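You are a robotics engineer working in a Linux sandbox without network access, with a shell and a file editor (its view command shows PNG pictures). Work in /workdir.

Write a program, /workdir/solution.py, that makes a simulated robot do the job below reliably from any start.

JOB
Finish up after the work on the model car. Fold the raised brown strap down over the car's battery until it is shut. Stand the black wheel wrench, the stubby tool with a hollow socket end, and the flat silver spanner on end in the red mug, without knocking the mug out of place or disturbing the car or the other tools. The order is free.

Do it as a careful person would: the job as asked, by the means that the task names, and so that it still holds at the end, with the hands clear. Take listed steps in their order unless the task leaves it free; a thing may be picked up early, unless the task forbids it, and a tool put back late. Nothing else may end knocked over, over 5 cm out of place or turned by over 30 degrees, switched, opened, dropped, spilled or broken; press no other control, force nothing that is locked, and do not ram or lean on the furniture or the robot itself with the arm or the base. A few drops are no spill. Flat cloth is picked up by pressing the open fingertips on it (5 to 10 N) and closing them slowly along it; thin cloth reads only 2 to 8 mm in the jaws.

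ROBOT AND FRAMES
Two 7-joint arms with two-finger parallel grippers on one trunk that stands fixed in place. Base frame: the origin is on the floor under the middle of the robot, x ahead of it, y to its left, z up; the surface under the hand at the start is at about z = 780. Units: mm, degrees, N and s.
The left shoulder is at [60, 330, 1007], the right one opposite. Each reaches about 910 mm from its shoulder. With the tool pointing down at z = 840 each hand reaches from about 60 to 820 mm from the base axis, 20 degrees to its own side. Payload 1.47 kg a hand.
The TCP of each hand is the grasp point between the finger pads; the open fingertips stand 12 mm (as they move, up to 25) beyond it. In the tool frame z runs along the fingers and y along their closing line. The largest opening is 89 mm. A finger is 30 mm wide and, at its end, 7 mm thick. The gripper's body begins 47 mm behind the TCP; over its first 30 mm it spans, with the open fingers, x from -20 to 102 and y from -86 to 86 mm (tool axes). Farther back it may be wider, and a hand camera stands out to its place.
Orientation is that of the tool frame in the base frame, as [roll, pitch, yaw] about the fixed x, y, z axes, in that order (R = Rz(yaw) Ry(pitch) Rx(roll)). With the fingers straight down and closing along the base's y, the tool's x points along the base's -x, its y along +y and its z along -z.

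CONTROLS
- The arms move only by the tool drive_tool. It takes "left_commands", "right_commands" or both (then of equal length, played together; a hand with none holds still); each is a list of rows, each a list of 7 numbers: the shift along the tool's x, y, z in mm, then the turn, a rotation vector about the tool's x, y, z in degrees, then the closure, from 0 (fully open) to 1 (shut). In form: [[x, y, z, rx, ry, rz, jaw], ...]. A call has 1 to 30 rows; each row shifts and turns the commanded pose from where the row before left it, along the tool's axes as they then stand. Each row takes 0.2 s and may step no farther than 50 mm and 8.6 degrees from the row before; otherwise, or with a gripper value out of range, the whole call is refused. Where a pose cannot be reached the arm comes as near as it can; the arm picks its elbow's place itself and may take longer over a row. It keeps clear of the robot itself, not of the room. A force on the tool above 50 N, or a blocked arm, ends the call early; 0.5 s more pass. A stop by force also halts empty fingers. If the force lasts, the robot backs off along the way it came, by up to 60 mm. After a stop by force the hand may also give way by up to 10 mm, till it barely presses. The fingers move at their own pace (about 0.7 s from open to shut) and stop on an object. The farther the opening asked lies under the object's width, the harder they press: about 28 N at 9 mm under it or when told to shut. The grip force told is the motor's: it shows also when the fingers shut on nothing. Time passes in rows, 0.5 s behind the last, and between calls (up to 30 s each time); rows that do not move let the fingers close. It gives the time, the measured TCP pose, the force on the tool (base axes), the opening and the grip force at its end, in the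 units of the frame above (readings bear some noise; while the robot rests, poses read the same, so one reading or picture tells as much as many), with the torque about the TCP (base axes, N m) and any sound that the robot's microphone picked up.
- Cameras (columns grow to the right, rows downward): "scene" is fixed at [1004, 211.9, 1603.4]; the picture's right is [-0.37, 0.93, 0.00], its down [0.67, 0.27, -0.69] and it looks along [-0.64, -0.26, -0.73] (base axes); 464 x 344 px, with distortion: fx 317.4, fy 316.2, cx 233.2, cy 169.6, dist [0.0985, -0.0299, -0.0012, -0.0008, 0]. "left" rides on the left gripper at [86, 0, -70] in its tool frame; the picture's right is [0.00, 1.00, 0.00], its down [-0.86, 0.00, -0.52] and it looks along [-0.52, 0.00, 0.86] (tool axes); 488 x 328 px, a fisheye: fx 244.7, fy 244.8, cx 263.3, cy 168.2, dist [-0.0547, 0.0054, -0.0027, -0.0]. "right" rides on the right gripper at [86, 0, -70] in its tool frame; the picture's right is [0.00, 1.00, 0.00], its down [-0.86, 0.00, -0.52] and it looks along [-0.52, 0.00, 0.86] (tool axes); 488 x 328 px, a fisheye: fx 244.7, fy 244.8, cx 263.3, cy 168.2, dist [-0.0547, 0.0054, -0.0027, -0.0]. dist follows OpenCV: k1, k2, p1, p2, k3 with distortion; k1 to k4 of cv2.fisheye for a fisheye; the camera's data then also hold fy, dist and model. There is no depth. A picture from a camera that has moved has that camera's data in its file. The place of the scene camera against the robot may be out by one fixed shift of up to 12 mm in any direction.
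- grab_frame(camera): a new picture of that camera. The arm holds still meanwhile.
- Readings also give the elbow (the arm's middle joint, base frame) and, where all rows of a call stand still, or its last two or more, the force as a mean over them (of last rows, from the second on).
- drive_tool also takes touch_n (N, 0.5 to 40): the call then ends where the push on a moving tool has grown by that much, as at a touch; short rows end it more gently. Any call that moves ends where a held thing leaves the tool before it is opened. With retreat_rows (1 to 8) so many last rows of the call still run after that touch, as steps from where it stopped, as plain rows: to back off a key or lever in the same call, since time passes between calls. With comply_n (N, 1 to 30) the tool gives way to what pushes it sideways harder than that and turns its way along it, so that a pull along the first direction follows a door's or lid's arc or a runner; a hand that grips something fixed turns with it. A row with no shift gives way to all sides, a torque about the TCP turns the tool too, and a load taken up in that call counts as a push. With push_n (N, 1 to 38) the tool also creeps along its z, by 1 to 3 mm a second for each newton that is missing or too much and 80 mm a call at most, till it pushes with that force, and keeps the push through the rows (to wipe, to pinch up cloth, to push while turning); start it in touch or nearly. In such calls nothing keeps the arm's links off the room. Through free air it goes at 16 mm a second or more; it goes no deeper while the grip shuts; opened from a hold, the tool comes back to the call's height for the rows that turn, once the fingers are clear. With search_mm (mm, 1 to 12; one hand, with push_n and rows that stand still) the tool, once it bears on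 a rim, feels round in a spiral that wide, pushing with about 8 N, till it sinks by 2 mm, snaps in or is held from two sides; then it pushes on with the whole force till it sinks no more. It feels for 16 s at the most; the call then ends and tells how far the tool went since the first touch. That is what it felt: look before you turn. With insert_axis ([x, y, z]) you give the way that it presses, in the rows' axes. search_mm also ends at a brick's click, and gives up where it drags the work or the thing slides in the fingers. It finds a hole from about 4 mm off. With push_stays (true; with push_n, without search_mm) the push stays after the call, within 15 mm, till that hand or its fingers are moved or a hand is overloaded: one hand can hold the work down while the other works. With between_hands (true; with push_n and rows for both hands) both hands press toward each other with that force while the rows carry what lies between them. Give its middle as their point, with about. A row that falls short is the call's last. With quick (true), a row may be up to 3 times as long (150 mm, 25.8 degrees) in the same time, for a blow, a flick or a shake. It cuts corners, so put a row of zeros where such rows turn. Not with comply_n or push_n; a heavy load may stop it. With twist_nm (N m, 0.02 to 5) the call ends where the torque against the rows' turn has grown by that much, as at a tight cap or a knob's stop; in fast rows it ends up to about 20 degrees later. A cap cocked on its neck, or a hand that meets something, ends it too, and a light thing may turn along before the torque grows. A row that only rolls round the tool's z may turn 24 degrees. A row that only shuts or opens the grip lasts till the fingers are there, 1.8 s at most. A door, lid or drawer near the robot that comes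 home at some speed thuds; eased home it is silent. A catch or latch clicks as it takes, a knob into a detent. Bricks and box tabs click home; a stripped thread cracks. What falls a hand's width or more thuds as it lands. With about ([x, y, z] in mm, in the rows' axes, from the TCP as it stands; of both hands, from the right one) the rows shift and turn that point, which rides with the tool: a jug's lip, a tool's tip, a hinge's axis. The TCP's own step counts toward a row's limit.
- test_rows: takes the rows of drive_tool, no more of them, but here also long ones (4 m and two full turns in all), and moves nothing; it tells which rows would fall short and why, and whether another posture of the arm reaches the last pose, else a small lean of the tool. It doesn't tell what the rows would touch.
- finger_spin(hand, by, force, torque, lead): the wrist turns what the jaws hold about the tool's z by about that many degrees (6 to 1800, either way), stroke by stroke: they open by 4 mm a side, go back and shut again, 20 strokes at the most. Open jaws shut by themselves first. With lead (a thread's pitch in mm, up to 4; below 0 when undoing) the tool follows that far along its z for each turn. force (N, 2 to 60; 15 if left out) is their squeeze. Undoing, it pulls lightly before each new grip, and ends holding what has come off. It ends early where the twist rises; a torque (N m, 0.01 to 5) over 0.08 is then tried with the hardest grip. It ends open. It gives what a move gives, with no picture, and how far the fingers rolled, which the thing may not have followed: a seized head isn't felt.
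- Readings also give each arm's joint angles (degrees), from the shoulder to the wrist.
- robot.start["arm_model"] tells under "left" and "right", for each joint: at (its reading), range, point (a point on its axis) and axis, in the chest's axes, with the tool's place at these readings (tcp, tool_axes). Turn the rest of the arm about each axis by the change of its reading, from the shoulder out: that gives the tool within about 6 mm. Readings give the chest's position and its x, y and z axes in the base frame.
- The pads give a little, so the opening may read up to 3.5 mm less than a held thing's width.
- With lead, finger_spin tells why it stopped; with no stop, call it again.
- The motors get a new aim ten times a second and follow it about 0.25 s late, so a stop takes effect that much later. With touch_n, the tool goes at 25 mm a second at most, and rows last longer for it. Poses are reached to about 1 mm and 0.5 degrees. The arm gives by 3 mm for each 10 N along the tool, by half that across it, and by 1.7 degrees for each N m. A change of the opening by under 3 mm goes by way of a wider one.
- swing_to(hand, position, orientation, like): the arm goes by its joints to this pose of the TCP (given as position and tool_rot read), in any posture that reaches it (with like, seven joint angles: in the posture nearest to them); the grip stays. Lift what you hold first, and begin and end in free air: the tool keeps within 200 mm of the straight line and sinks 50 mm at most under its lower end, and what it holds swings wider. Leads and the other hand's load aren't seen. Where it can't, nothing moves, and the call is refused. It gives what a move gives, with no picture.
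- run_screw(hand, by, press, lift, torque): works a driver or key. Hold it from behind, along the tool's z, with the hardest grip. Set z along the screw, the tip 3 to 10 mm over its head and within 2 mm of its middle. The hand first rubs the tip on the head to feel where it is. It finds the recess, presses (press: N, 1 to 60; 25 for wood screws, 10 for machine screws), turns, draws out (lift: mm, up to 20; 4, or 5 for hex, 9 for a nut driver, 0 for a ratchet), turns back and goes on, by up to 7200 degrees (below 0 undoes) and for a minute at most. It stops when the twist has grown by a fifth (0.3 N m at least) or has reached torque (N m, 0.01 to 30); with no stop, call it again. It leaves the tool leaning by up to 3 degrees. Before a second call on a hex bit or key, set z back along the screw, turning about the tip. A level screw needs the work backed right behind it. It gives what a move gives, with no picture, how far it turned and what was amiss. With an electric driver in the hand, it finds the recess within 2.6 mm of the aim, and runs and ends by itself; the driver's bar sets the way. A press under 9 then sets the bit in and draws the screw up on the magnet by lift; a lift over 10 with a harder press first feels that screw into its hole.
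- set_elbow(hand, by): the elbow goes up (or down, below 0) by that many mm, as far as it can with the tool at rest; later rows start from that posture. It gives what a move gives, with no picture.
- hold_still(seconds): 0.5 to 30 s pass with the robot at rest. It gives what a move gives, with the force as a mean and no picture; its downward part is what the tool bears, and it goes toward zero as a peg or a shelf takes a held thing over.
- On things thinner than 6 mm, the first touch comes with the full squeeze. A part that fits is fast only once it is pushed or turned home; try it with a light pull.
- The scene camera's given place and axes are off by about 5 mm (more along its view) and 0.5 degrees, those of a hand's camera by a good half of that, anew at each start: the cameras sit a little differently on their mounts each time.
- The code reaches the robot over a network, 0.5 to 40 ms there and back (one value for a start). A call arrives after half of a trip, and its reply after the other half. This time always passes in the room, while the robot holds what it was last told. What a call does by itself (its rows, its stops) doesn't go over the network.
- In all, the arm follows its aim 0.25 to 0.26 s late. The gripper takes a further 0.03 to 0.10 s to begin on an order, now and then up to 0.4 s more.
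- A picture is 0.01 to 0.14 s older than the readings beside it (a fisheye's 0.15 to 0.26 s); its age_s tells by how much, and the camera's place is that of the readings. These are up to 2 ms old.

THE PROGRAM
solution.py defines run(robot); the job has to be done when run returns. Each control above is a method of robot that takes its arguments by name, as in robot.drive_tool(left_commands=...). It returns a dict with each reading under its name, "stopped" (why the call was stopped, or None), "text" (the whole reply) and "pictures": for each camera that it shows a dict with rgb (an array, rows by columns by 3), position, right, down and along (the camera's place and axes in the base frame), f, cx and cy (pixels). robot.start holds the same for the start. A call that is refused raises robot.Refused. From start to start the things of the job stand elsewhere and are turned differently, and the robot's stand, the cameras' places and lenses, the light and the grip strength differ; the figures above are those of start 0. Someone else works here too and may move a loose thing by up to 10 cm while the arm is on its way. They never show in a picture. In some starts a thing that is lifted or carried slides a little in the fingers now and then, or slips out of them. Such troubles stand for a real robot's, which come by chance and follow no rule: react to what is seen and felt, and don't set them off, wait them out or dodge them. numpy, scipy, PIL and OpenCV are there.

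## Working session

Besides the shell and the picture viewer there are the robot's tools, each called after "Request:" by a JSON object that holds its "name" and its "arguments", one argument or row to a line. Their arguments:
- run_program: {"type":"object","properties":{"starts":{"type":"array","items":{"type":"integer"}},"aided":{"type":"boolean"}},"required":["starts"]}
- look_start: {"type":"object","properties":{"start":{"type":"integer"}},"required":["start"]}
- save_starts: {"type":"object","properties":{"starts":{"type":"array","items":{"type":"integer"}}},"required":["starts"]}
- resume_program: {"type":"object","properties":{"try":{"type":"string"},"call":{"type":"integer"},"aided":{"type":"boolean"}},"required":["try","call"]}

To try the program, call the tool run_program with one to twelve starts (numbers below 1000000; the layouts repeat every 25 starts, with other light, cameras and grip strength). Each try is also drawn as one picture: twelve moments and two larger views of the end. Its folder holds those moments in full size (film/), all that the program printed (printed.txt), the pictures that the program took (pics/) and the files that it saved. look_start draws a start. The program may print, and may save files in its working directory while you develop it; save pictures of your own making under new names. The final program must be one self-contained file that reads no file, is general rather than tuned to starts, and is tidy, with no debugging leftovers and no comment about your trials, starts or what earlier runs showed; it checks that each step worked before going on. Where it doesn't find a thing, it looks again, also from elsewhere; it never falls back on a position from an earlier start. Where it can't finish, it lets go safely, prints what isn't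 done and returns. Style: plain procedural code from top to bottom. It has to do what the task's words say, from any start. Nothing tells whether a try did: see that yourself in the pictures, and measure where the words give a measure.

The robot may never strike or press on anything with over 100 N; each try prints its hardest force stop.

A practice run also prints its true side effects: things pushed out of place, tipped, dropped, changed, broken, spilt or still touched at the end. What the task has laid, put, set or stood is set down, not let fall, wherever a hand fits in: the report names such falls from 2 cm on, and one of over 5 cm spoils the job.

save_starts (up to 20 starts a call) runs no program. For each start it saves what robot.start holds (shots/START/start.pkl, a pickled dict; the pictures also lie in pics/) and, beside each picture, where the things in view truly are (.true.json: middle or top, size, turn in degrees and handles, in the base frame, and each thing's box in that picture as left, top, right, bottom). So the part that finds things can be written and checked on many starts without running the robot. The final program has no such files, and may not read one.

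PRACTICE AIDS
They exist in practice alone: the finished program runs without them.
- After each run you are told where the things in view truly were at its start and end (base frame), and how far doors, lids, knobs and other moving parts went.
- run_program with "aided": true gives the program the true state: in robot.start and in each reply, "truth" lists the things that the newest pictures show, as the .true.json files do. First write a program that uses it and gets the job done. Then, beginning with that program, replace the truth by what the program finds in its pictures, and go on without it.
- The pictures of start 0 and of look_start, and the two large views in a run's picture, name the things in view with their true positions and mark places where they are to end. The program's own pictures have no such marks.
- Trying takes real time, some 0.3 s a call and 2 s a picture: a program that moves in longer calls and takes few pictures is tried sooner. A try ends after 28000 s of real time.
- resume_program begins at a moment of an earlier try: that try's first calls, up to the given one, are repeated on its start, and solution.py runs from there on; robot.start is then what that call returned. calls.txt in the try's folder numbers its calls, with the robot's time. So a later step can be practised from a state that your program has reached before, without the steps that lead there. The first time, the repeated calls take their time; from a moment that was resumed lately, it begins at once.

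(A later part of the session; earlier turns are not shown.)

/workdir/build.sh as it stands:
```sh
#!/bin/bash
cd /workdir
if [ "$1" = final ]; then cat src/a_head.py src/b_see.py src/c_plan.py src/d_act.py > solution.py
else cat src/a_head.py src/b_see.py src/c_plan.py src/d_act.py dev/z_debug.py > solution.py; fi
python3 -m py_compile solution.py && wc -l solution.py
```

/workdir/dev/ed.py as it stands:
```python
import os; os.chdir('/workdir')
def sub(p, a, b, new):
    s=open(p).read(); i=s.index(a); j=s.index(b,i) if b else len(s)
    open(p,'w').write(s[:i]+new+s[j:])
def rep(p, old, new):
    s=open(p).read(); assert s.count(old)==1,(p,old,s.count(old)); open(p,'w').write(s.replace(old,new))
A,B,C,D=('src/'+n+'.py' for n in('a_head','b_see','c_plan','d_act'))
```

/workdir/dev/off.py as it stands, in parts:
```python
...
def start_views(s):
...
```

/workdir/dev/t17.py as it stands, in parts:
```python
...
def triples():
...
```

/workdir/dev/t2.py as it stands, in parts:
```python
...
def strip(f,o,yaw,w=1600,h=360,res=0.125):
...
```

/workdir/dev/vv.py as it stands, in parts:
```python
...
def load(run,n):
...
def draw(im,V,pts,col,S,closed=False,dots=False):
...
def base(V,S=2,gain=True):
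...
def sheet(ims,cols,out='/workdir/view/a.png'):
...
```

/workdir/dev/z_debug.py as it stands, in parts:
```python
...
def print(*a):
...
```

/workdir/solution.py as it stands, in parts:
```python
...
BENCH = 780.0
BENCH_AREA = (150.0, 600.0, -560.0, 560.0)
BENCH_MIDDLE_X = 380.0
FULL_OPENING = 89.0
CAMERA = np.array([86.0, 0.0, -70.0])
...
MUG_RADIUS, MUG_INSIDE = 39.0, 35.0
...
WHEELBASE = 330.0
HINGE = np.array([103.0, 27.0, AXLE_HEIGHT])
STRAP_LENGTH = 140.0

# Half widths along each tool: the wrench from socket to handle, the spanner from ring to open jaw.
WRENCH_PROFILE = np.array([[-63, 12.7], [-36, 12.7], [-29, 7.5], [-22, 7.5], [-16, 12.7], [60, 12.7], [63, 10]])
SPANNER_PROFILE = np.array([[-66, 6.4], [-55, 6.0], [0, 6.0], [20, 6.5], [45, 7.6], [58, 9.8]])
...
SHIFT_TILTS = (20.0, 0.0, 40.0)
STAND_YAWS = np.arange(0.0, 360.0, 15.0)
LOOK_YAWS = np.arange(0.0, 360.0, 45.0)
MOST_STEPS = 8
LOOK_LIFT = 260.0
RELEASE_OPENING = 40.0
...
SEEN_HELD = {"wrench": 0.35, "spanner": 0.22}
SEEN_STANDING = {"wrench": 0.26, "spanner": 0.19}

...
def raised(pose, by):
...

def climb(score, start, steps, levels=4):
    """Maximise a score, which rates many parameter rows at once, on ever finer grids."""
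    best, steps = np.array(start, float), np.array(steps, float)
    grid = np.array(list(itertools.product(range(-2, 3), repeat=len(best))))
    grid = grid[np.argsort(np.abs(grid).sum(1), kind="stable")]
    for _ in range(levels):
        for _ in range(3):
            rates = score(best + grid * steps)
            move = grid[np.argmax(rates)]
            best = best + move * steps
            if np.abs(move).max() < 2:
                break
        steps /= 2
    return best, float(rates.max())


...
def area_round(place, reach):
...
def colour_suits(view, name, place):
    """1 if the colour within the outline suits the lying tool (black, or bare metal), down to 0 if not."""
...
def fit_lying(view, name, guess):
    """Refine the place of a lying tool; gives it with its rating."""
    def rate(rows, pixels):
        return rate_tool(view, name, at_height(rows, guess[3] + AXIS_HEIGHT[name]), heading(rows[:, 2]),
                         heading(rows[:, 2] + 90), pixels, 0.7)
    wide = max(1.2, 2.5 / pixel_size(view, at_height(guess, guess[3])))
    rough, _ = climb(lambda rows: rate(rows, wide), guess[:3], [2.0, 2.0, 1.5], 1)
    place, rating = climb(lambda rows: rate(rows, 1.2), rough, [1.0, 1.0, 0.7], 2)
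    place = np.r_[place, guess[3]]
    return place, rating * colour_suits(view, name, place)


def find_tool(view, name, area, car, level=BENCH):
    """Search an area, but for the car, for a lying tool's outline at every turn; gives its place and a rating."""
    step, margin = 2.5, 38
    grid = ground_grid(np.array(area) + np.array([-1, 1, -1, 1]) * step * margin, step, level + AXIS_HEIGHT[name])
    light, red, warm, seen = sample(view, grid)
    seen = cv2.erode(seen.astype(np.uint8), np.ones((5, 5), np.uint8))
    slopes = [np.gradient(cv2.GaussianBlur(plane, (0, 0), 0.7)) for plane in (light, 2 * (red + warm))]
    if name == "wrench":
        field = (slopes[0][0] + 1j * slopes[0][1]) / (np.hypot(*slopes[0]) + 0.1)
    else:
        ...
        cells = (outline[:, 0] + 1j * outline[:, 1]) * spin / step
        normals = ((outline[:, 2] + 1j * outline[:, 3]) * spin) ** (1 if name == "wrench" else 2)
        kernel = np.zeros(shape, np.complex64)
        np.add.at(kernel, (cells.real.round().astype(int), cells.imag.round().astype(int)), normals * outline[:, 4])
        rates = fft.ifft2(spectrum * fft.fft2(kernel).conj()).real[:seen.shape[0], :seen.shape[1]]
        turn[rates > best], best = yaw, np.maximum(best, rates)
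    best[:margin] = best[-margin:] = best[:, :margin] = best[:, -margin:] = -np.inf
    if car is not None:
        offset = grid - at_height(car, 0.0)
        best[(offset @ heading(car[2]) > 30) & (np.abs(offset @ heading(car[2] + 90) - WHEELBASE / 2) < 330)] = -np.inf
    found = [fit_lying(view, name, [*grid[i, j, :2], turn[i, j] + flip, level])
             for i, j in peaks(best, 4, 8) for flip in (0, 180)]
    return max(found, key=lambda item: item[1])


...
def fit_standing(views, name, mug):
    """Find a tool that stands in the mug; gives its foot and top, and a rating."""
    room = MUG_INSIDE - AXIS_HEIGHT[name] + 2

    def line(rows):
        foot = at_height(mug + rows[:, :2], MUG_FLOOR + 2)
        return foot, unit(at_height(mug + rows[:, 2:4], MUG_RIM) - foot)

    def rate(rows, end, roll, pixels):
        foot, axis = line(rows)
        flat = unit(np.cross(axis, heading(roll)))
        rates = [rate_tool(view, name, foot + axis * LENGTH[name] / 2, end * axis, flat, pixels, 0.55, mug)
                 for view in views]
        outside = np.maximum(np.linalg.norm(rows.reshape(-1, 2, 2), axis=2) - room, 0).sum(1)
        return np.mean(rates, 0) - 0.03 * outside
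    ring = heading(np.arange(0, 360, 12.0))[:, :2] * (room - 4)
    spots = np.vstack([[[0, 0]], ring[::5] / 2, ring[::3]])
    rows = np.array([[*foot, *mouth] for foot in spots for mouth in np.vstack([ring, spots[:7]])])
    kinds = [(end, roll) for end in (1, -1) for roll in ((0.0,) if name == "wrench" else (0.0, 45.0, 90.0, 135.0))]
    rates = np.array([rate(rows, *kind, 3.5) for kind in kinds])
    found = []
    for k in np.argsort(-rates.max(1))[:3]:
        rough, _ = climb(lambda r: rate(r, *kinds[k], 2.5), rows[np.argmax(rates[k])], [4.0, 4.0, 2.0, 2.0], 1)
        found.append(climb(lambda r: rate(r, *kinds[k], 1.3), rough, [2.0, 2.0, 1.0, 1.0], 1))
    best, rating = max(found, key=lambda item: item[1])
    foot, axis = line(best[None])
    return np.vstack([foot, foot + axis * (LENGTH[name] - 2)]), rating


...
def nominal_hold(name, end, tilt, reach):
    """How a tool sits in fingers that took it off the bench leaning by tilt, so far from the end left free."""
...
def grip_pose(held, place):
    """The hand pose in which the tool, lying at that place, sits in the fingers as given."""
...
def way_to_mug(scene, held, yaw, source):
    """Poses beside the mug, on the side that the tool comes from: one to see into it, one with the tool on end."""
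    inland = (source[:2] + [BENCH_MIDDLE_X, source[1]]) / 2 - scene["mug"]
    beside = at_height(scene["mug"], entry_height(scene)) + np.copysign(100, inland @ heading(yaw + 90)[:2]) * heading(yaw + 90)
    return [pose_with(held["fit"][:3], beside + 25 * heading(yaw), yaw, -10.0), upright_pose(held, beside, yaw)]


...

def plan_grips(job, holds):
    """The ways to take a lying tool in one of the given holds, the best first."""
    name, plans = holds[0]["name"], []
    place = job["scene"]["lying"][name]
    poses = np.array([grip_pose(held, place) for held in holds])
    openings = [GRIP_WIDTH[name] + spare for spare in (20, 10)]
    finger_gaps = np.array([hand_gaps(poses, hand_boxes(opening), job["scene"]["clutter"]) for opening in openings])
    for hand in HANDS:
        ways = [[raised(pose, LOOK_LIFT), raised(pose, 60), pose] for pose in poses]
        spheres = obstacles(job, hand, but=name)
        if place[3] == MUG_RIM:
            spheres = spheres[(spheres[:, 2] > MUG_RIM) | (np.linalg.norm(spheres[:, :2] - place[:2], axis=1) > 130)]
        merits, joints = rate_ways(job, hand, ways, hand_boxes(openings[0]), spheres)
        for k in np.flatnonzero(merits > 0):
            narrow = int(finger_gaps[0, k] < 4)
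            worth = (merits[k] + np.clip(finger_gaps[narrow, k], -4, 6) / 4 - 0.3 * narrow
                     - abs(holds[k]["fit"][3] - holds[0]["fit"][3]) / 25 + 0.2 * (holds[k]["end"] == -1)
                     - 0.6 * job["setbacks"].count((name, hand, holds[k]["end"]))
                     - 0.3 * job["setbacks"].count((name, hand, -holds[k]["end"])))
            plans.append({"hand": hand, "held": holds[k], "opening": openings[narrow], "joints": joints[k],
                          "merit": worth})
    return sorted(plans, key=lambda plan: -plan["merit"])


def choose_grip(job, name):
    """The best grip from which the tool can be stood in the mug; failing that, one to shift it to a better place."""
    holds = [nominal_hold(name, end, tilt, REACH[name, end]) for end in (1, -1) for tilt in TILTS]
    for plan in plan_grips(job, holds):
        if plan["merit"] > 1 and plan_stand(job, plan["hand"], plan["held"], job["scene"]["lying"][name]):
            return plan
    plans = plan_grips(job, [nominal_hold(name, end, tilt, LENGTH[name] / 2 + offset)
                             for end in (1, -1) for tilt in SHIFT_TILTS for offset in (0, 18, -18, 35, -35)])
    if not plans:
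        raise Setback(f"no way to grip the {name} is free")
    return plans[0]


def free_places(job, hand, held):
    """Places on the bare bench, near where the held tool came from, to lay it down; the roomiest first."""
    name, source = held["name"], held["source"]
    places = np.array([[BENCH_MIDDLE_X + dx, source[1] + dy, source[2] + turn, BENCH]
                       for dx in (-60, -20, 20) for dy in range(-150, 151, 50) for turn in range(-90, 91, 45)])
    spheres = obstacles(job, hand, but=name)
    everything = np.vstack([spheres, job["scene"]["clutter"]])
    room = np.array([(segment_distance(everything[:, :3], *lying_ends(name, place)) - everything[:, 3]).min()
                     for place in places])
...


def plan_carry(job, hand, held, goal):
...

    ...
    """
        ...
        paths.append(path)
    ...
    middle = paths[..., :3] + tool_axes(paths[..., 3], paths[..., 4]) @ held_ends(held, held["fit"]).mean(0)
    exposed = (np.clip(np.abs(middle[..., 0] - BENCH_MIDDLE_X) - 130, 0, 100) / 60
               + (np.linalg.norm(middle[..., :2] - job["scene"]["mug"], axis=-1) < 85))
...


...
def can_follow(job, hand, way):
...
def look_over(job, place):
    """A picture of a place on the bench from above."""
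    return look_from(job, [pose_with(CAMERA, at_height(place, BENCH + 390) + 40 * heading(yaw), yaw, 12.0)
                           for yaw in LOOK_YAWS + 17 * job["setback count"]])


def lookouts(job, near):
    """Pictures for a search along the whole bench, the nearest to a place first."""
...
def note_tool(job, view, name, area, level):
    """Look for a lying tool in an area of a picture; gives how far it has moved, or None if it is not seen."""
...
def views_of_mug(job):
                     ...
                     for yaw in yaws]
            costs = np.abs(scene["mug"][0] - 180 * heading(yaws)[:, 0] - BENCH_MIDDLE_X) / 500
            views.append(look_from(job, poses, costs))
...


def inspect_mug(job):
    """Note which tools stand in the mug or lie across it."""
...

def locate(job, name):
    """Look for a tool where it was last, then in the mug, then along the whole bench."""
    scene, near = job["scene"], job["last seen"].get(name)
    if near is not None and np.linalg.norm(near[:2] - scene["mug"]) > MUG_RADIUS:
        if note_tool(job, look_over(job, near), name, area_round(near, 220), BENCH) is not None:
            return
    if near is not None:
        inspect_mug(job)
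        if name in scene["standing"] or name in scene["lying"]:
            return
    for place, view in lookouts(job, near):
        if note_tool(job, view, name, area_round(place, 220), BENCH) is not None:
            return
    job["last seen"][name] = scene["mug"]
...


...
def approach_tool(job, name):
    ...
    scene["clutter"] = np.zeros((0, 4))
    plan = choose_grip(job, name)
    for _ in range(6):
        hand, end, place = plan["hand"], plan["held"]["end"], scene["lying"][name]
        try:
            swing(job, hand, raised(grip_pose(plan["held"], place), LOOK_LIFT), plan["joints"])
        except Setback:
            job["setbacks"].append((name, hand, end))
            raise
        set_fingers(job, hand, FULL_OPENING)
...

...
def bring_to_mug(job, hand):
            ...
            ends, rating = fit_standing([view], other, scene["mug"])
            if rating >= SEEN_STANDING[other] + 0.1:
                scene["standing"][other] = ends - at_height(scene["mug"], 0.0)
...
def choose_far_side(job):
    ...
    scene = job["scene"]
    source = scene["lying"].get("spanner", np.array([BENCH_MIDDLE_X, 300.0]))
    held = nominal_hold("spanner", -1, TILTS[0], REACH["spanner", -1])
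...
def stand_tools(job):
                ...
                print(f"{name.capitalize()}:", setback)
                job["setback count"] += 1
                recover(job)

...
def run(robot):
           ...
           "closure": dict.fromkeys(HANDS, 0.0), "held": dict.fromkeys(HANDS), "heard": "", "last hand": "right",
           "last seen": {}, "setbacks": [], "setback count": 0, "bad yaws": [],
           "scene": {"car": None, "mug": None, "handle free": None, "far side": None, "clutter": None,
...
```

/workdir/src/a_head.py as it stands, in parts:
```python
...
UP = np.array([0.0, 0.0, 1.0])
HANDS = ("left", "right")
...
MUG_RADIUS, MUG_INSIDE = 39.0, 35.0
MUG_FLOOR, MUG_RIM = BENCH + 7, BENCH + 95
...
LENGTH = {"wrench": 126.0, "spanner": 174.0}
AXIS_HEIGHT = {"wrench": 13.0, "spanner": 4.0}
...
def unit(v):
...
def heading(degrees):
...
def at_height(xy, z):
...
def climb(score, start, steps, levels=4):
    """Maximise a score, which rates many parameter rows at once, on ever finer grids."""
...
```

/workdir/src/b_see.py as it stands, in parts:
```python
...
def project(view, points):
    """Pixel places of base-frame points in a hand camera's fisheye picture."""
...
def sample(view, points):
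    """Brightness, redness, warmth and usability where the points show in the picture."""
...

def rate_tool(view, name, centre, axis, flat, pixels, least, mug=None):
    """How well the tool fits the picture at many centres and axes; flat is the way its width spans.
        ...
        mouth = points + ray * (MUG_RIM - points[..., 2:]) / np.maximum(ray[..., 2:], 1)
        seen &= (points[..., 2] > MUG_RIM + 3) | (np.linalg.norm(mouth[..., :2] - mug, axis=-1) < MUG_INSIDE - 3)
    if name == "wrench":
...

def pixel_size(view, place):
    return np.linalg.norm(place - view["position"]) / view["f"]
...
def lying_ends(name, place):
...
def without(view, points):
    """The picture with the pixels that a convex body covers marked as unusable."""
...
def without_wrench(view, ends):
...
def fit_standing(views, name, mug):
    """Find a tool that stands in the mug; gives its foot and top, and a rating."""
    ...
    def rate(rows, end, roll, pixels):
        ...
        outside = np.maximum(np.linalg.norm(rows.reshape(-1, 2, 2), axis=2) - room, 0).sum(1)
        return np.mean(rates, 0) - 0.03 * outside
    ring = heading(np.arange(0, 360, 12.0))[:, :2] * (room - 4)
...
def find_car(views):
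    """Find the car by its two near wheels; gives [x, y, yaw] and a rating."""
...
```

```bash
cd /workdir/dev; cat > t19.py <<'E'
from vv import *
T=pickle.load(open('/tmp/triples.pkl','rb'))
part=int(sys.argv[1])
for run,n,views,mug,st,ins in T[part::2]:
    o=f'{run} {n} '
    for name in LENGTH:
        ends,r=fit_standing(views,name,mug)
        c=ends.mean(0)
        err=np.linalg.norm(c-st[name]) if ins[name] else -1
        o+=f' | {name[0]} {int(ins[name])} r {r:.2f} e {err:4.0f}'
        if name=='wrench' and ins[name]: views=[without_wrench(v,ends) for v in views]
    print(o,flush=True)
E
(OMP_NUM_THREADS=1 python3 t19.py 0 > /tmp/a0 & OMP_NUM_THREADS=1 python3 t19.py 1 > /tmp/a1; wait); cat /tmp/a0 /tmp/a1 > /tmp/base.txt
cat > sumst.py <<'E'
import sys,re
R=[l.split() for l in open(sys.argv[1])]
for k,nm in ((4,'w'),(11,'s')):
    t=sorted((float(r[k+2]),int(r[k+4]),r[0][4:]+':'+r[1]) for r in R if r[k]=='1'); f=sorted(((float(r[k+2]),r[0][4:]+':'+r[1]) for r in R if r[k]=='0'),reverse=True)
    print(nm,'true',t[:7],'median',t[len(t)//2][0],'errs',sorted(e for _,e,_ in t)[-6:]); print(nm,'false',f[:5])
E
python3 sumst.py /tmp/base.txt
```

```text
w true [(0.21, 9, 'start23:26'), (0.22, 9, 'start23:29'), (0.25, 3, 'start4:39'), (0.3, 8, 'start14:19'), (0.31, 9, 'start24:26'), (0.32, 4, 'start13:45'), (0.32, 10, 'start13:30')] median 0.39 errs [10, 10, 11, 11, 12, 12]
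w false [(0.1, 'start13:33'), (0.09, 'start13:16')]
s true [(0.16, 16, 'start4:39'), (0.17, 1, 'start6:26'), (0.18, 7, 'start10:30'), (0.18, 14, 'start23:26'), (0.19, 8, 'start21:29'), (0.19, 19, 'start4:33'), (0.2, 5, 'start7:46')] median 0.3 errs [9, 10, 14, 16, 16, 19]
s false [(0.19, 'start11:20'), (0.18, 'start10:19'), (0.17, 'start5:19'), (0.17, 'start21:18'), (0.17, 'start17:17')]
```

```bash
cd /workdir/dev; cat > t20.py <<'E'
from vv import *
import off
T=pickle.load(open('/tmp/triples.pkl','rb'))
part=int(sys.argv[1]); MODE=sys.argv[2]
def agg(rates):
    rates=np.array(rates)
    if MODE=='mean': return rates.mean(0)
    if MODE=='half': return (rates.sum(0)-0.6*rates.min(0))/(len(rates)-0.6)
def fit_standing(views, name, mug):
    room = MUG_INSIDE - AXIS_HEIGHT[name] + 2
    def line(rows):
        foot = at_height(mug + rows[:, :2], MUG_FLOOR + 2)
        return foot, unit(at_height(mug + rows[:, 2:4], MUG_RIM) - foot)
    def rate(rows, end, roll, pixels):
        foot, axis = line(rows)
        flat = unit(np.cross(axis, heading(roll)))
        rates = [rate_tool(view, name, foot + axis * LENGTH[name] / 2, end * axis, flat, pixels, 0.55, mug)
                 for view in views]
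        outside = np.maximum(np.linalg.norm(rows.reshape(-1, 2, 2), axis=2) - room, 0).sum(1)
        return agg(rates) - 0.03 * outside
    ring = heading(np.arange(0, 360, 12.0))[:, :2] * (room - 4)
    spots = np.vstack([[[0, 0]], ring[::5] / 2, ring[::2]])
    rows = np.array([[*foot, *mouth] for foot in spots for mouth in np.vstack([ring, spots[:7]])])
    kinds = [(end, roll) for end in (1, -1) for roll in ((0.0,) if name == "wrench" else (0.0, 45.0, 90.0, 135.0))]
    rates = np.array([rate(rows, *kind, 3.5) for kind in kinds])
    found = []
    for k in np.argsort(-rates.max(1))[:4]:
        end,roll=kinds[k]
        rough, _ = climb(lambda r: rate(r, end,roll, 2.5), rows[np.argmax(rates[k])], [4.0, 4.0, 2.0, 2.0], 1)
        if name=='spanner':
            rolls=roll+np.arange(-45.,46.,15.)
            roll=rolls[np.argmax(rate(np.tile(rough,(7,1)),end,rolls,2.0))]
        found.append(climb(lambda r: rate(r, end,roll, 1.3), rough, [2.0, 2.0, 1.0, 1.0], 1))
    best, rating = max(found, key=lambda item: item[1])
    foot, axis = line(best[None])
    return np.vstack([foot, foot + axis * (LENGTH[name] - 2)]), rating
for run,n,views,mug,st,ins in T[part::2]:
    o=f'{run} {n} '
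    for name in LENGTH:
        ends,r=fit_standing(views,name,mug)
        c=ends.mean(0)
        err=np.linalg.norm(c-st[name]) if ins[name] else -1
        o+=f' | {name[0]} {int(ins[name])} r {r:.2f} e {err:4.0f}'
        if name=='wrench' and ins[name]: views=[without_wrench(v,ends) for v in views]
    print(o,flush=True)
E
time (OMP_NUM_THREADS=1 python3 t20.py 0 half > /tmp/a0 & OMP_NUM_THREADS=1 python3 t20.py 1 half > /tmp/a1; wait); cat /tmp/a0 /tmp/a1 > /tmp/half.txt; python3 sumst.py /tmp/half.txt
```

```text
w true [(0.27, 7, 'start23:26'), (0.29, 2, 'start4:39'), (0.31, 6, 'start23:29'), (0.31, 17, 'start13:45'), (0.35, 10, 'start14:19'), (0.36, 5, 'start24:26'), (0.36, 7, 'start14:30')] median 0.42 errs [11, 11, 12, 12, 13, 17]
w false [(0.13, 'start13:33'), (0.1, 'start13:16')]
s true [(0.2, 30, 'start23:26'), (0.23, 2, 'start16:31'), (0.23, 14, 'start23:29'), (0.23, 27, 'start4:39'), (0.23, 32, 'start6:26'), (0.26, 1, 'start7:46'), (0.28, 3, 'start4:33')] median 0.33 errs [11, 14, 20, 27, 30, 32]
s false [(0.22, 'start23:15'), (0.22, 'start10:19'), (0.21, 'start8:19'), (0.21, 'start6:15'), (0.21, 'start21:18')]
real	7m22.468s
user	10m39.262s
sys	3m15.474s
```

```bash
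cd /workdir/dev; cat > t21.py <<'E'
from vv import *
T=pickle.load(open('/tmp/triples.pkl','rb')); ims=[]
for run,n,views,mug,st,ins in T:
    if (run[4:],n) in (('start4',39),('start6',26),('start10',30),('start7',46)):
        ends,r=fit_standing(views,'wrench',mug); W=[without_wrench(v,ends) for v in views]
        es,rs=fit_standing(W,'spanner',mug)
        for v in views:
            S=3; im=base(v,S); draw(im,v,es,(255,255,0),S,dots=True); draw(im,v,st['spanner'][None],(0,255,0),S,dots=True)
            c=(project(v,at_height(mug,MUG_RIM+10))*S).astype(int); im=np.pad(im,((200,200),(200,200),(0,0)))
            ims.append(im[c[1]+200-170:c[1]+200+170,c[0]+200-170:c[0]+200+170].copy())
        print(run,n,r,rs)
sheet(ims,6)
E
python3 t21.py
```

```text
011_start4 39 0.24502824566721224 0.15667212532488958
011_start6 26 0.3272724475949161 0.16645142344873162
011_start7 46 0.3591923598277256 0.20002142505815992
012_start10 30 0.39644853655895845 0.18385340764380223
```

View /workdir/view/a.png

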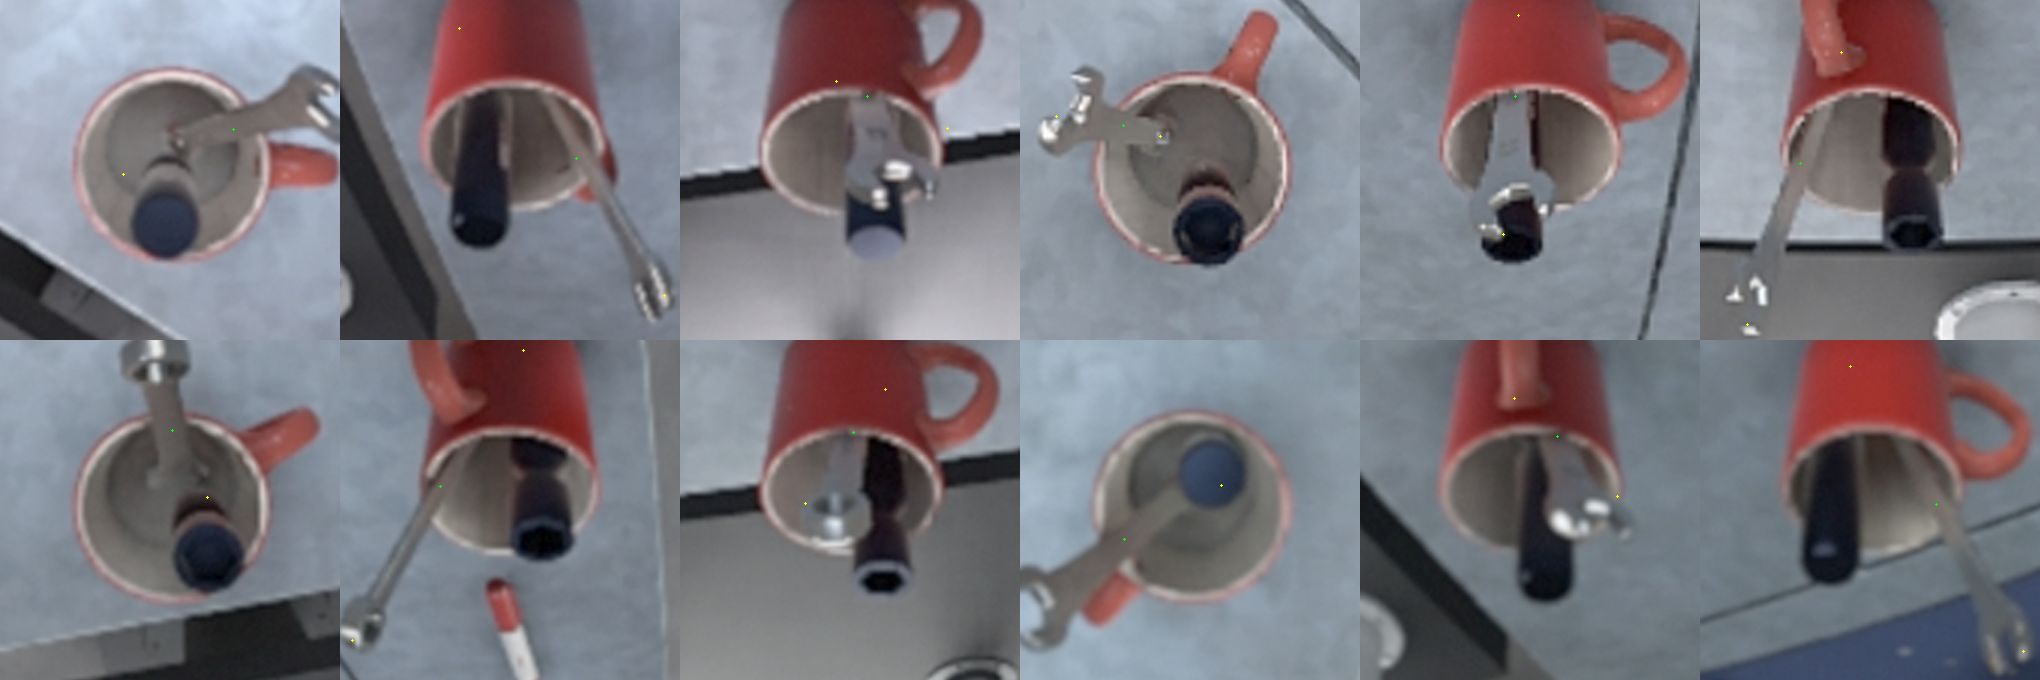

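```bash
cd /workdir/dev; cat > t22.py <<'E'
from vv import *
import off
T=pickle.load(open('/tmp/triples.pkl','rb'))
part=int(sys.argv[1]); W=float(sys.argv[2])
src=open('/workdir/src/b_see.py').read()
a=src.index('def rate_tool'); b=src.index('def pixel_size')
code=src[a:b].replace('''seen &= (points[..., 2] > MUG_RIM + 3) | (np.linalg.norm(mouth[..., :2] - mug, axis=-1) < MUG_INSIDE - 3)''',
 '''seen &= (points[..., 2] > MUG_RIM + 3) | ((name == "wrench") & (np.linalg.norm(mouth[..., :2] - mug, axis=-1) < MUG_INSIDE - 3))''')
a=src.index('def fit_standing'); b=src.index('# ---',a)
code+=src[a:b].replace('np.mean(rates, 0)','(np.sum(rates, 0) - W * np.min(rates, 0)) / (len(views) - W)').replace('0.55, mug','0.55 if name=="wrench" else 0.35, mug')
exec(code)
for run,n,views,mug,st,ins in T[part::2]:
    o=f'{run} {n} '
    for name in LENGTH:
        ends,r=fit_standing(views,name,mug)
        c=ends.mean(0)
        err=np.linalg.norm(c-st[name]) if ins[name] else -1
        o+=f' | {name[0]} {int(ins[name])} r {r:.2f} e {err:4.0f}'
        if name=='wrench' and ins[name]: views=[without_wrench(v,ends) for v in views]
    print(o,flush=True)
E
export MALLOC_MMAP_THRESHOLD_=1000000000 MALLOC_TRIM_THRESHOLD_=1000000000
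time (OMP_NUM_THREADS=1 python3 t22.py 0 0.6 > /tmp/a0 & OMP_NUM_THREADS=1 python3 t22.py 1 0.6 > /tmp/a1; wait); cat /tmp/a0 /tmp/a1 > /tmp/top.txt; python3 sumst.py /tmp/top.txt
```

```text
w true [(0.27, 7, 'start23:26'), (0.29, 2, 'start4:39'), (0.31, 6, 'start23:29'), (0.31, 16, 'start13:45'), (0.32, 2, 'start13:30'), (0.35, 5, 'start14:19'), (0.36, 4, 'start24:26')] median 0.42 errs [9, 11, 11, 12, 13, 16]
w false [(0.13, 'start13:16'), (0.12, 'start13:33')]
s true [(0.2, 15, 'start23:26'), (0.23, 23, 'start4:39'), (0.24, 28, 'start23:29'), (0.25, 13, 'start16:31'), (0.25, 19, 'start7:46'), (0.26, 28, 'start6:26'), (0.27, 18, 'start4:33')] median 0.39 errs [15, 18, 19, 23, 28, 28]
s false [(0.25, 'start23:15'), (0.25, 'start18:15'), (0.24, 'start8:19'), (0.24, 'start16:20'), (0.23, 'start2:15')]
real	4m34.498s
user	8m47.789s
sys	0m1.927s
```

```bash
cd /workdir/dev; python3 - <<'E'
from ed import *
# bench relative to the car
rep(A, '''BENCH_MIDDLE_X = 380.0
''', '')
rep(A, '''STRAP_LENGTH = 140.0
''', '''STRAP_LENGTH = 140.0
# The bench's near edge and the middle of its bare strip, before the car's near wheels.
EDGE_BEFORE_CAR, STRIP_BEFORE_CAR = 428.0, 260.0
''')
rep(A, '''def climb(score,''', '''def strip_middle(scene):
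    """The x of the middle of the bench's bare strip."""
    return np.mean(BENCH_AREA[:2]) if scene["car"] is None else scene["car"][0] - STRIP_BEFORE_CAR


def climb(score,''')
rep(B, '''        offset = grid - at_height(car, 0.0)
        best[(offset @ heading(car[2]) > 30) & (np.abs(offset @ heading(car[2] + 90) - WHEELBASE / 2) < 330)] = -np.inf
''', '''        across, along = np.moveaxis((grid - at_height(car, 0.0)) @ heading(car[2] + np.array([0, 90])).T, -1, 0)
        best[(across < 8 - EDGE_BEFORE_CAR) | ((across > 30) & (np.abs(along - WHEELBASE / 2) < 330))] = -np.inf
''')
rep(B, '''"""Search an area, but for the car, for a lying tool's outline at every turn; gives its place and a rating."""''',
 '''"""Search an area of the bench for a lying tool's outline at every turn; gives its place and a rating."""''')
rep(B, '''    """Refine the place of a lying tool; gives it with its rating."""''',
 '''    """Refine the place of a lying tool; gives it with its rating. Edges that run on past its ends count against it."""''')
rep(B, '''    place = np.r_[place, guess[3]]
    return place, rating * colour_suits(view, name, place)
''', '''    runs_on = rate(place + np.array([[-0.8], [0.8]]) * LENGTH[name] * heading(place[2]), 2.0).max()
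    place = np.r_[place, guess[3]]
    return place, (rating - max(runs_on - 0.08, 0)) * colour_suits(view, name, place)
''')
rep(B, '''        return np.mean(rates, 0) - 0.03 * outside
''', '''        return (np.sum(rates, 0) - 0.6 * np.min(rates, 0)) / (len(views) - 0.6) - 0.03 * outside
''')
rep(B, '''    """Find a tool that stands in the mug; gives its foot and top, and a rating."""''',
 '''    """Find a tool that stands in the mug; gives its foot and top, and a rating, in which the worst view counts less."""''')
rep(A, 'SEEN_STANDING = {"wrench": 0.26, "spanner": 0.19}', 'SEEN_STANDING = {"wrench": 0.22, "spanner": 0.25}')
rep(D, 'if rating >= SEEN_STANDING[other] + 0.1:', 'if rating >= SEEN_STANDING[other] + 0.15:')
rep(C, '''(source[:2] + [BENCH_MIDDLE_X, source[1]]) / 2''', '''(source[:2] + [strip_middle(scene), source[1]]) / 2''')
rep(C, '''[[BENCH_MIDDLE_X + dx, source[1] + dy, source[2] + turn, BENCH]
                       for dx in (-60, -20, 20) for''', '''[[strip_middle(job["scene"]) + dx, source[1] + dy, source[2] + turn, BENCH]
                       for dx in (-50, -10, 30) for''')
rep(C, '''np.abs(middle[..., 0] - BENCH_MIDDLE_X) - 130''', '''np.abs(middle[..., 0] - strip_middle(job["scene"])) - 110''')
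rep(D, '''- BENCH_MIDDLE_X) / 500''', '''- strip_middle(scene)) / 500''')
rep(D, '''np.array([BENCH_MIDDLE_X, 300.0])''', '''np.array([strip_middle(scene), 300.0])''')
# look turn
rep(D, '''for yaw in LOOK_YAWS + 17 * job["setback count"]])''', '''for yaw in LOOK_YAWS + job["look turn"]])''')
rep(D, '''LOOK_YAWS + 17 * job["setback count"]
''', '''LOOK_YAWS + job["look turn"]
''')
rep(D, '''                job["setback count"] += 1
''', '''                job["look turn"] += LOOK_TURN
''')
rep(D, '''"setback count": 0''', '''"look turn": 0.0''')
rep(A, '''LOOK_YAWS = np.arange(0.0, 360.0, 45.0)
''', '''LOOK_YAWS = np.arange(0.0, 360.0, 45.0)
LOOK_TURN = 19.0
''')
sub(D, 'def locate(job, name):', '    for place, view in lookouts(job, near):', '''def locate(job, name):
    """Look for a tool where it was last, then in the mug, then along the whole bench."""
    scene, near = job["scene"], job["last seen"].get(name)
    left_in_mug = near is not None and np.linalg.norm(near[:2] - scene["mug"]) < MUG_RADIUS
    if near is not None and not left_in_mug:
        if note_tool(job, look_over(job, near), name, area_round(near, 220), BENCH) is not None:
            return
    for _ in range(3 if left_in_mug else int(near is not None)):
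        inspect_mug(job)
        if name in scene["standing"] or name in scene["lying"]:
            return
        job["look turn"] += LOOK_TURN
''')
# hysteresis
rep(C, '''def plan_grips(job, holds):
    """The ways to take a lying tool in one of the given holds, the best first."""''', '''def plan_grips(job, holds, present):
    """The ways to take a lying tool in one of the given holds, the best first; the present hand and end are favoured."""''')
rep(C, '''                     - 0.6 * job["setbacks"].count((name, hand, holds[k]["end"]))
''', '''                     + 0.8 * ((hand, holds[k]["end"]) == present)
                     - 0.6 * job["setbacks"].count((name, hand, holds[k]["end"]))
''')
rep(C, 'def choose_grip(job, name):', 'def choose_grip(job, name, present=None):')
rep(C, 'for plan in plan_grips(job, holds):', 'for plan in plan_grips(job, holds, present):')
rep(C, '''    plans = plan_grips(job, [nominal_hold(name, end, tilt, LENGTH[name] / 2 + offset)
                             for end in (1, -1) for tilt in SHIFT_TILTS for offset in (0, 18, -18, 35, -35)])
''', '''    holds = [nominal_hold(name, end, tilt, LENGTH[name] / 2 + offset)
             for end in (1, -1) for tilt in SHIFT_TILTS for offset in (0, 18, -18, 35, -35)]
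    plans = plan_grips(job, holds, present)
''')
rep(D, '''        plan = choose_grip(job, name)
        if (plan["hand"], plan["held"]["end"]) == (hand, end) and moved < 30:
            pose = grip_pose(plan["held"], scene["lying"][name])
            if can_follow(job, hand, [raised(pose, 60), pose, raised(pose, 120)]):
                return plan
            job["setbacks"].append((name, hand, end))
            plan = choose_grip(job, name)
''', '''        plan = choose_grip(job, name, (hand, end))
        if moved < 30:
            pose = grip_pose(plan["held"], scene["lying"][name])
            if ((plan["hand"], plan["held"]["end"]) == (hand, end)
                    and can_follow(job, hand, [raised(pose, 60), pose, raised(pose, 120)])):
                return plan
            job["setbacks"].append((name, hand, end))
            plan = choose_grip(job, name)
''')
E
cd ..; ./build.sh; grep -n BENCH_MIDDLE solution.py; cd dev; cat t13.py
cat > t23.py <<'E'
from vv import *
for n,p in ((32,[544.5,-216,270.3,780]),(33,[184.5,-146,89.6,780]),(34,[271.5,-107.5,270.3,780]),(35,[177,-223,88.9,780]),(36,[271,-180,270,780]),(37,[180.5,-274,270.7,780]),(38,[270.5,-222.5,270.3,780]),(40,[271.5,-252.5,270.7,780])):
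    V,d=load('013_start21',n); print(n,fit_lying(V,'spanner',np.array(p)),find_tool(V,'spanner',area_round(p,200),d['scene']['car']))
E
python3 t23.py
```

```text
1783 solution.py
from vv import *
PAIR[0]=float(sys.argv[1])
TN={'wrench':'wheel wrench','spanner':'spanner'}
res={n:{'T':[],'F':[]} for n in TN}
def ev(V,th,car,area,tag):
    for n,tn in TN.items():
        t=th.get(tn); lying=t is not None and t['centre'][2]<800
        W=V
        if lying:
            g=np.array([*t['centre'][:2],t['yaw'],BENCH]); e=lying_ends(n,g)
            if sample(V,np.linspace(*e,9))[3].mean()>.85:
                p,r=fit_lying(V,n,g); res[n]['T'].append((round(r,2),tag))
        if t is not None: W=without(V,np.array(t['centre'])+np.array([[a*heading(t['yaw'])*(95 if lying else 40)+b*heading(t['yaw']+90)*(22 if lying else 40)+c*UP*(10 if lying else 70)] for a in(-1,1) for b in(-1,1) for c in (-1,1)]))
        p,r=find_tool(W,n,area,car); res[n]['F'].append((round(r,2),tag,p[:3].round().tolist()))
for s in range(0,25):
    d,V,th=start_views(s); car=find_car(list(V.values()))[0]
    for h in HANDS: ev(V[h],th,car,BENCH_AREA,f's{s}{h[0]}')
for n in list(range(16,25))+[7,46]:
    V,d=load('008_start0',n); ev(V,d['truth'],d['scene']['car'],area_round(V['position'],300),f'v{n}')
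for n in TN:
    print(n,'T',sorted(res[n]['T'])[:8],np.median([r[0] for r in res[n]['T']])); print(n,'F',sorted(res[n]['F'])[::-1][:7])
32 (array([ 544.5, -216. ,  270.3,  780. ]), np.float64(-0.07128444532488595)) (array([ 723., -403.,    0.,  780.]), np.float64(0.22271430480626445))
33 (array([ 184.5, -146. ,   89.6,  780. ]), np.float64(0.22847405295139261)) (array([281. ,  46. ,  87.8, 780. ]), 0.07633176630677356)
34 (array([ 271.5, -107.5,  270.3,  780. ]), np.float64(0.08147849092571452)) (array([ 272. , -119. ,  271.2,  780. ]), np.float64(0.13216535700393112))
35 (array([ 177. , -223. ,   88.9,  780. ]), np.float64(0.3011042413983324)) (array([277.5, -50. ,  93.3, 780. ]), np.float64(0.09017944960514354))
36 (array([ 271., -180.,  270.,  780.]), np.float64(0.1417315452703447)) (array([ 271. , -195. ,  270.7,  780. ]), np.float64(0.13007352037491238))
37 (array([ 180.5, -274. ,  270.7,  780. ]), np.float64(0.11031848807485722)) (array([ 276. , -140. ,  276.3,  780. ]), 0.16854151138413934)
38 (array([ 270.5, -216.5,  270.7,  780. ]), np.float64(0.17454087323999262)) (array([ 270.5, -222.5,  270.6,  780. ]), np.float64(0.16776149758365239))
40 (array([ 271.5, -249.5,  270.7,  780. ]), np.float64(0.14544341493349489)) (array([ 271.5, -297. ,  269.8,  780. ]), np.float64(0.141453207613927))
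```

```bash
cd /workdir/dev; sed -i '/^PAIR/d' t13.py; export MALLOC_MMAP_THRESHOLD_=1000000000 MALLOC_TRIM_THRESHOLD_=1000000000; cat > t24.py <<'E'
from vv import *
import re
# true lying finds of recent runs: rating before / after
out={'wrench':[],'spanner':[]}
for f in sorted(glob.glob('/workdir/runs/01[1-9]*/log.txt')):
    run=f.split('/')[3]
    for l in open(f):
        m=re.search(r'v(\d+) find (wrench|spanner) \[(.*?)\] r=(\S+) err \[(.*?)\]',l)
        if m and int(m.group(1))>0:
            p=np.array(m.group(3).split(),float); e=np.linalg.norm(np.array(m.group(5).split(),float))
            if e<8 and p[3]==780:
                V,d=load(run,int(m.group(1))); r=fit_lying(V,m.group(2),p)[1]
                out[m.group(2)].append((round(float(r),2),float(m.group(4)),run[4:]+':'+m.group(1)))
for n in out: print(n,len(out[n]),sorted(out[n])[:8], 'most loss',sorted(out[n],key=lambda t:t[0]-t[1])[:4])
E
(OMP_NUM_THREADS=1 python3 t13.py > /tmp/a0 & OMP_NUM_THREADS=1 python3 t24.py > /tmp/a1; wait); cat /tmp/a0 /tmp/a1 | sed 's/np.float64//g'
```

```text
wrench T [((0.36), 's23l'), ((0.44), 's17l'), ((0.51), 's13l'), ((0.53), 's4r'), ((0.54), 's11l'), ((0.54), 's21l'), ((0.55), 's5r'), ((0.56), 's14r')] 0.63
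wrench F [(0.4, 's9r', [570.0, -376.0, 183.0]), (0.4, 's6r', [612.0, -422.0, 183.0]), (0.39, 'v20', [566.0, -386.0, 179.0]), (0.39, 's20r', [562.0, -423.0, 183.0]), ((0.37), 'v23', [630.0, 518.0, 183.0]), (0.35, 's3r', [600.0, -474.0, 179.0]), (0.32, 's18r', [598.0, -476.0, 180.0])]
spanner T [((0.28), 's3r'), ((0.3), 's8r'), ((0.31), 's21r'), (0.32, 's10r'), ((0.32), 's11r'), ((0.32), 'v24'), ((0.33), 's19l'), (0.33, 's22r')] 0.41
spanner F [(0.44, 's22l', [614.0, 512.0, 183.0]), (0.4, 's9r', [592.0, -414.0, 3.0]), (0.39, 's3l', [337.0, 197.0, 90.0]), (0.39, 's14r', [341.0, 195.0, 90.0]), (0.39, 's14l', [340.0, 194.0, 90.0]), (0.39, 's0r', [587.0, -465.0, 3.0]), (0.38, 'v23', [629.0, 520.0, 181.0])]
wrench 123 [(0.32, 0.35, 'start10:9'), (0.39, 0.53, 'start23:7'), (0.41, 0.48, 'start23:8'), (0.42, 0.49, 'start23:9'), (0.48, 0.53, 'start7:9'), (0.48, 0.56, 'start22:8'), (0.48, 0.65, 'start22:7'), (0.5, 0.58, 'start21:12')] most loss [(0.48, 0.65, 'start22:7'), (0.52, 0.69, 'start19:7'), (0.58, 0.73, 'start18:7'), (0.53, 0.67, 'start4:7')]
spanner 84 [(0.37, 0.38, 'start19:26'), (0.37, 0.4, 'start19:22'), (0.38, 0.38, 'start11:23'), (0.39, 0.41, 'start8:26'), (0.4, 0.4, 'start4:24'), (0.41, 0.41, 'start15:18'), (0.41, 0.41, 'start9:25'), (0.42, 0.42, 'start24:18')] most loss [(0.5, 0.54, 'start3:20'), (0.43, 0.46, 'start8:22'), (0.48, 0.51, 'start8:27'), (0.48, 0.51, 'start16:23')]
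```

```bash
cd /workdir/dev; python3 - <<'E'
from ed import *
rep(B,'np.array([[-0.8], [0.8]]) * LENGTH[name]','np.array([[-1], [1]]) * LENGTH[name]')
E
export MALLOC_MMAP_THRESHOLD_=1000000000 MALLOC_TRIM_THRESHOLD_=1000000000; cat > t25.py <<'E'
from vv import *
# false tools in close views, with the true one masked
TN={'wrench':'wheel wrench','spanner':'spanner'}
n=sys.argv[1]; res=[]
for f in sorted(glob.glob('/workdir/runs/01[23]*/v*.pkl'))[::3]:
    run=f.split('/')[3]; k=int(f[-7:-4]); V,d=load(run,k)
    if d['held'] or k<7: continue
    t=d['truth'].get(TN[n]); lying=t['centre'][2]<800
    W=without(V,np.array(t['centre'])+np.array([[a*heading(t['yaw'])*(95 if lying else 40)+b*heading(t['yaw']+90)*(22 if lying else 40)+c*UP*(10 if lying else 70)] for a in(-1,1) for b in(-1,1) for c in (-1,1)]))
    p,r=find_tool(W,n,area_round(V['tcp'],230),d['scene']['car']); res.append((round(float(r),2),run[4:]+':'+str(k),p[:3].round().tolist(),round(V['tcp'][2])))
print(n,len(res)); [print(' ',r) for r in sorted(res)[::-1][:9]]
E
(OMP_NUM_THREADS=1 python3 t25.py wrench > /tmp/a0 & OMP_NUM_THREADS=1 python3 t25.py spanner > /tmp/a1; wait); cat /tmp/a0 /tmp/a1; grep -h "v0 find" ../runs/01[23]*/log.txt | grep spanner | awk '{print}' | cut -c12-100 | awk '{ if ($0 ~ /err \[ *-?[0-9][0-9]+\./ || $0 ~ / -?[0-9][0-9]+\.[0-9]? *\] -?[0-9.]+ [0-9.]+s/) print }' | head -20
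```

```text
wrench 107
  (0.45, 'start11:8', [550.0, -452.0, 2.0], 1068)
  (0.32, 'start23:36', [565.0, 566.0, 178.0], 1084)
  (0.29, 'start10:7', [620.0, -472.0, 362.0], 1068)
  (0.25, 'start18:18', [504.0, 157.0, 88.0], 1068)
  (0.25, 'start10:10', [619.0, -472.0, 362.0], 1068)
  (0.23, 'start14:8', [299.0, -225.0, 30.0], 876)
  (0.22, 'start21:35', [505.0, -30.0, 268.0], 1070)
  (0.21, 'start21:11', [659.0, -401.0, 3.0], 877)
  (0.19, 'start12:11', [618.0, -406.0, 358.0], 1068)
spanner 107
  (0.44, 'start11:23', [290.0, 243.0, 89.0], 1068)
  (0.36, 'start10:7', [639.0, -474.0, 2.0], 1068)
  (0.35, 'start22:16', [292.0, 247.0, 90.0], 1050)
  (0.35, 'start21:8', [440.0, -335.0, 119.0], 879)
  (0.34, 'start24:8', [312.0, -307.0, 156.0], 878)
  (0.34, 'start23:15', [292.0, 298.0, 90.0], 1084)
  (0.34, 'start22:7', [355.0, -257.0, 142.0], 1069)
  (0.33, 'start13:23', [288.0, 288.0, 88.0], 877)
  (0.32, 'start23:33', [288.0, 298.0, 90.0], 1084)
]   v0 find spanner [444.5 145.  270.4 780. ] r=0.39 err [ 12.5 -73. ] 30.4 1.2s
]   v0 find spanner [548.  398.  268.1 780. ] r=0.38 err [122. 191.] -12.9 1.4s
]   v0 find spanner [341. 195.  90. 780.] r=0.39 err [-63. -71.] -171.0 1.1s
]   v0 find spanner [ 585.5 -454.     2.6  780. ] r=0.39 err [ 216.5 -801. ] -82.3 0.7s
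]   v0 find spanner [439.5 302.  267.7 780. ] r=0.36 err [-11.5   6. ] -172.3 0.8s
```

```bash
cd /workdir/dev; export MALLOC_MMAP_THRESHOLD_=1000000000 MALLOC_TRIM_THRESHOLD_=1000000000; cat > t26.py <<'E'
from vv import *
import re
# collect true and false lying candidates for both tools
TN={'wrench':'wheel wrench','spanner':'spanner'}
n=sys.argv[1]; C=[]
def slim(V): return {k:v for k,v in V.items()}
def ev(V,th,car,area,tag):
    t=th.get(TN[n]); W=V
    if t is not None:
        lying=t['centre'][2]<800
        if lying:
            g=np.array([*t['centre'][:2],t['yaw'],BENCH]); e=lying_ends(n,g)
            if sample(V,np.linspace(*e,9))[3].mean()>.85 and (tag[0]=='s' or np.linalg.norm(V['tcp'][:2]-g[:2])<200) and t.get('seen_at',0)>=th.get('_calls',0):
                p,r=fit_lying(V,n,g); C.append((1,tag,p,r))
        W=without(V,np.array(t['centre'])+np.array([[a*heading(t['yaw'])*(95 if lying else 40)+b*heading(t['yaw']+90)*(22 if lying else 40)+c*UP*(10 if lying else 70)] for a in(-1,1) for b in(-1,1) for c in (-1,1)]))
    p,r=find_tool(W,n,area,car)
    if r>0.15: C.append((0,tag,p,r))
for s in range(0,25):
    d,V,th=start_views(s); car=find_car(list(V.values()))[0]
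    for h in HANDS: ev(V[h],th,car,BENCH_AREA,f's:{s}:{h}')
for f in sorted(glob.glob('/workdir/runs/01[123]*/v*.pkl')):
    run=f.split('/')[3]; k=int(f[-7:-4]); V,d=load(run,k)
    if d['held'] or k<7: continue
    ev(V,dict(d['truth'],_calls=d['calls']),d['scene']['car'],area_round(V['tcp'],230),f'r:{run}:{k}')
pickle.dump(C,open(f'/tmp/cand_{n}.pkl','wb')); print(n,len(C),sum(c[0] for c in C))
E
time (OMP_NUM_THREADS=1 python3 t26.py wrench > /tmp/a0 & OMP_NUM_THREADS=1 python3 t26.py spanner > /tmp/a1; wait); cat /tmp/a0 /tmp/a1
```

```text
wrench 313 198
spanner 470 143
real	7m29.531s
user	11m42.428s
sys	0m0.774s
```

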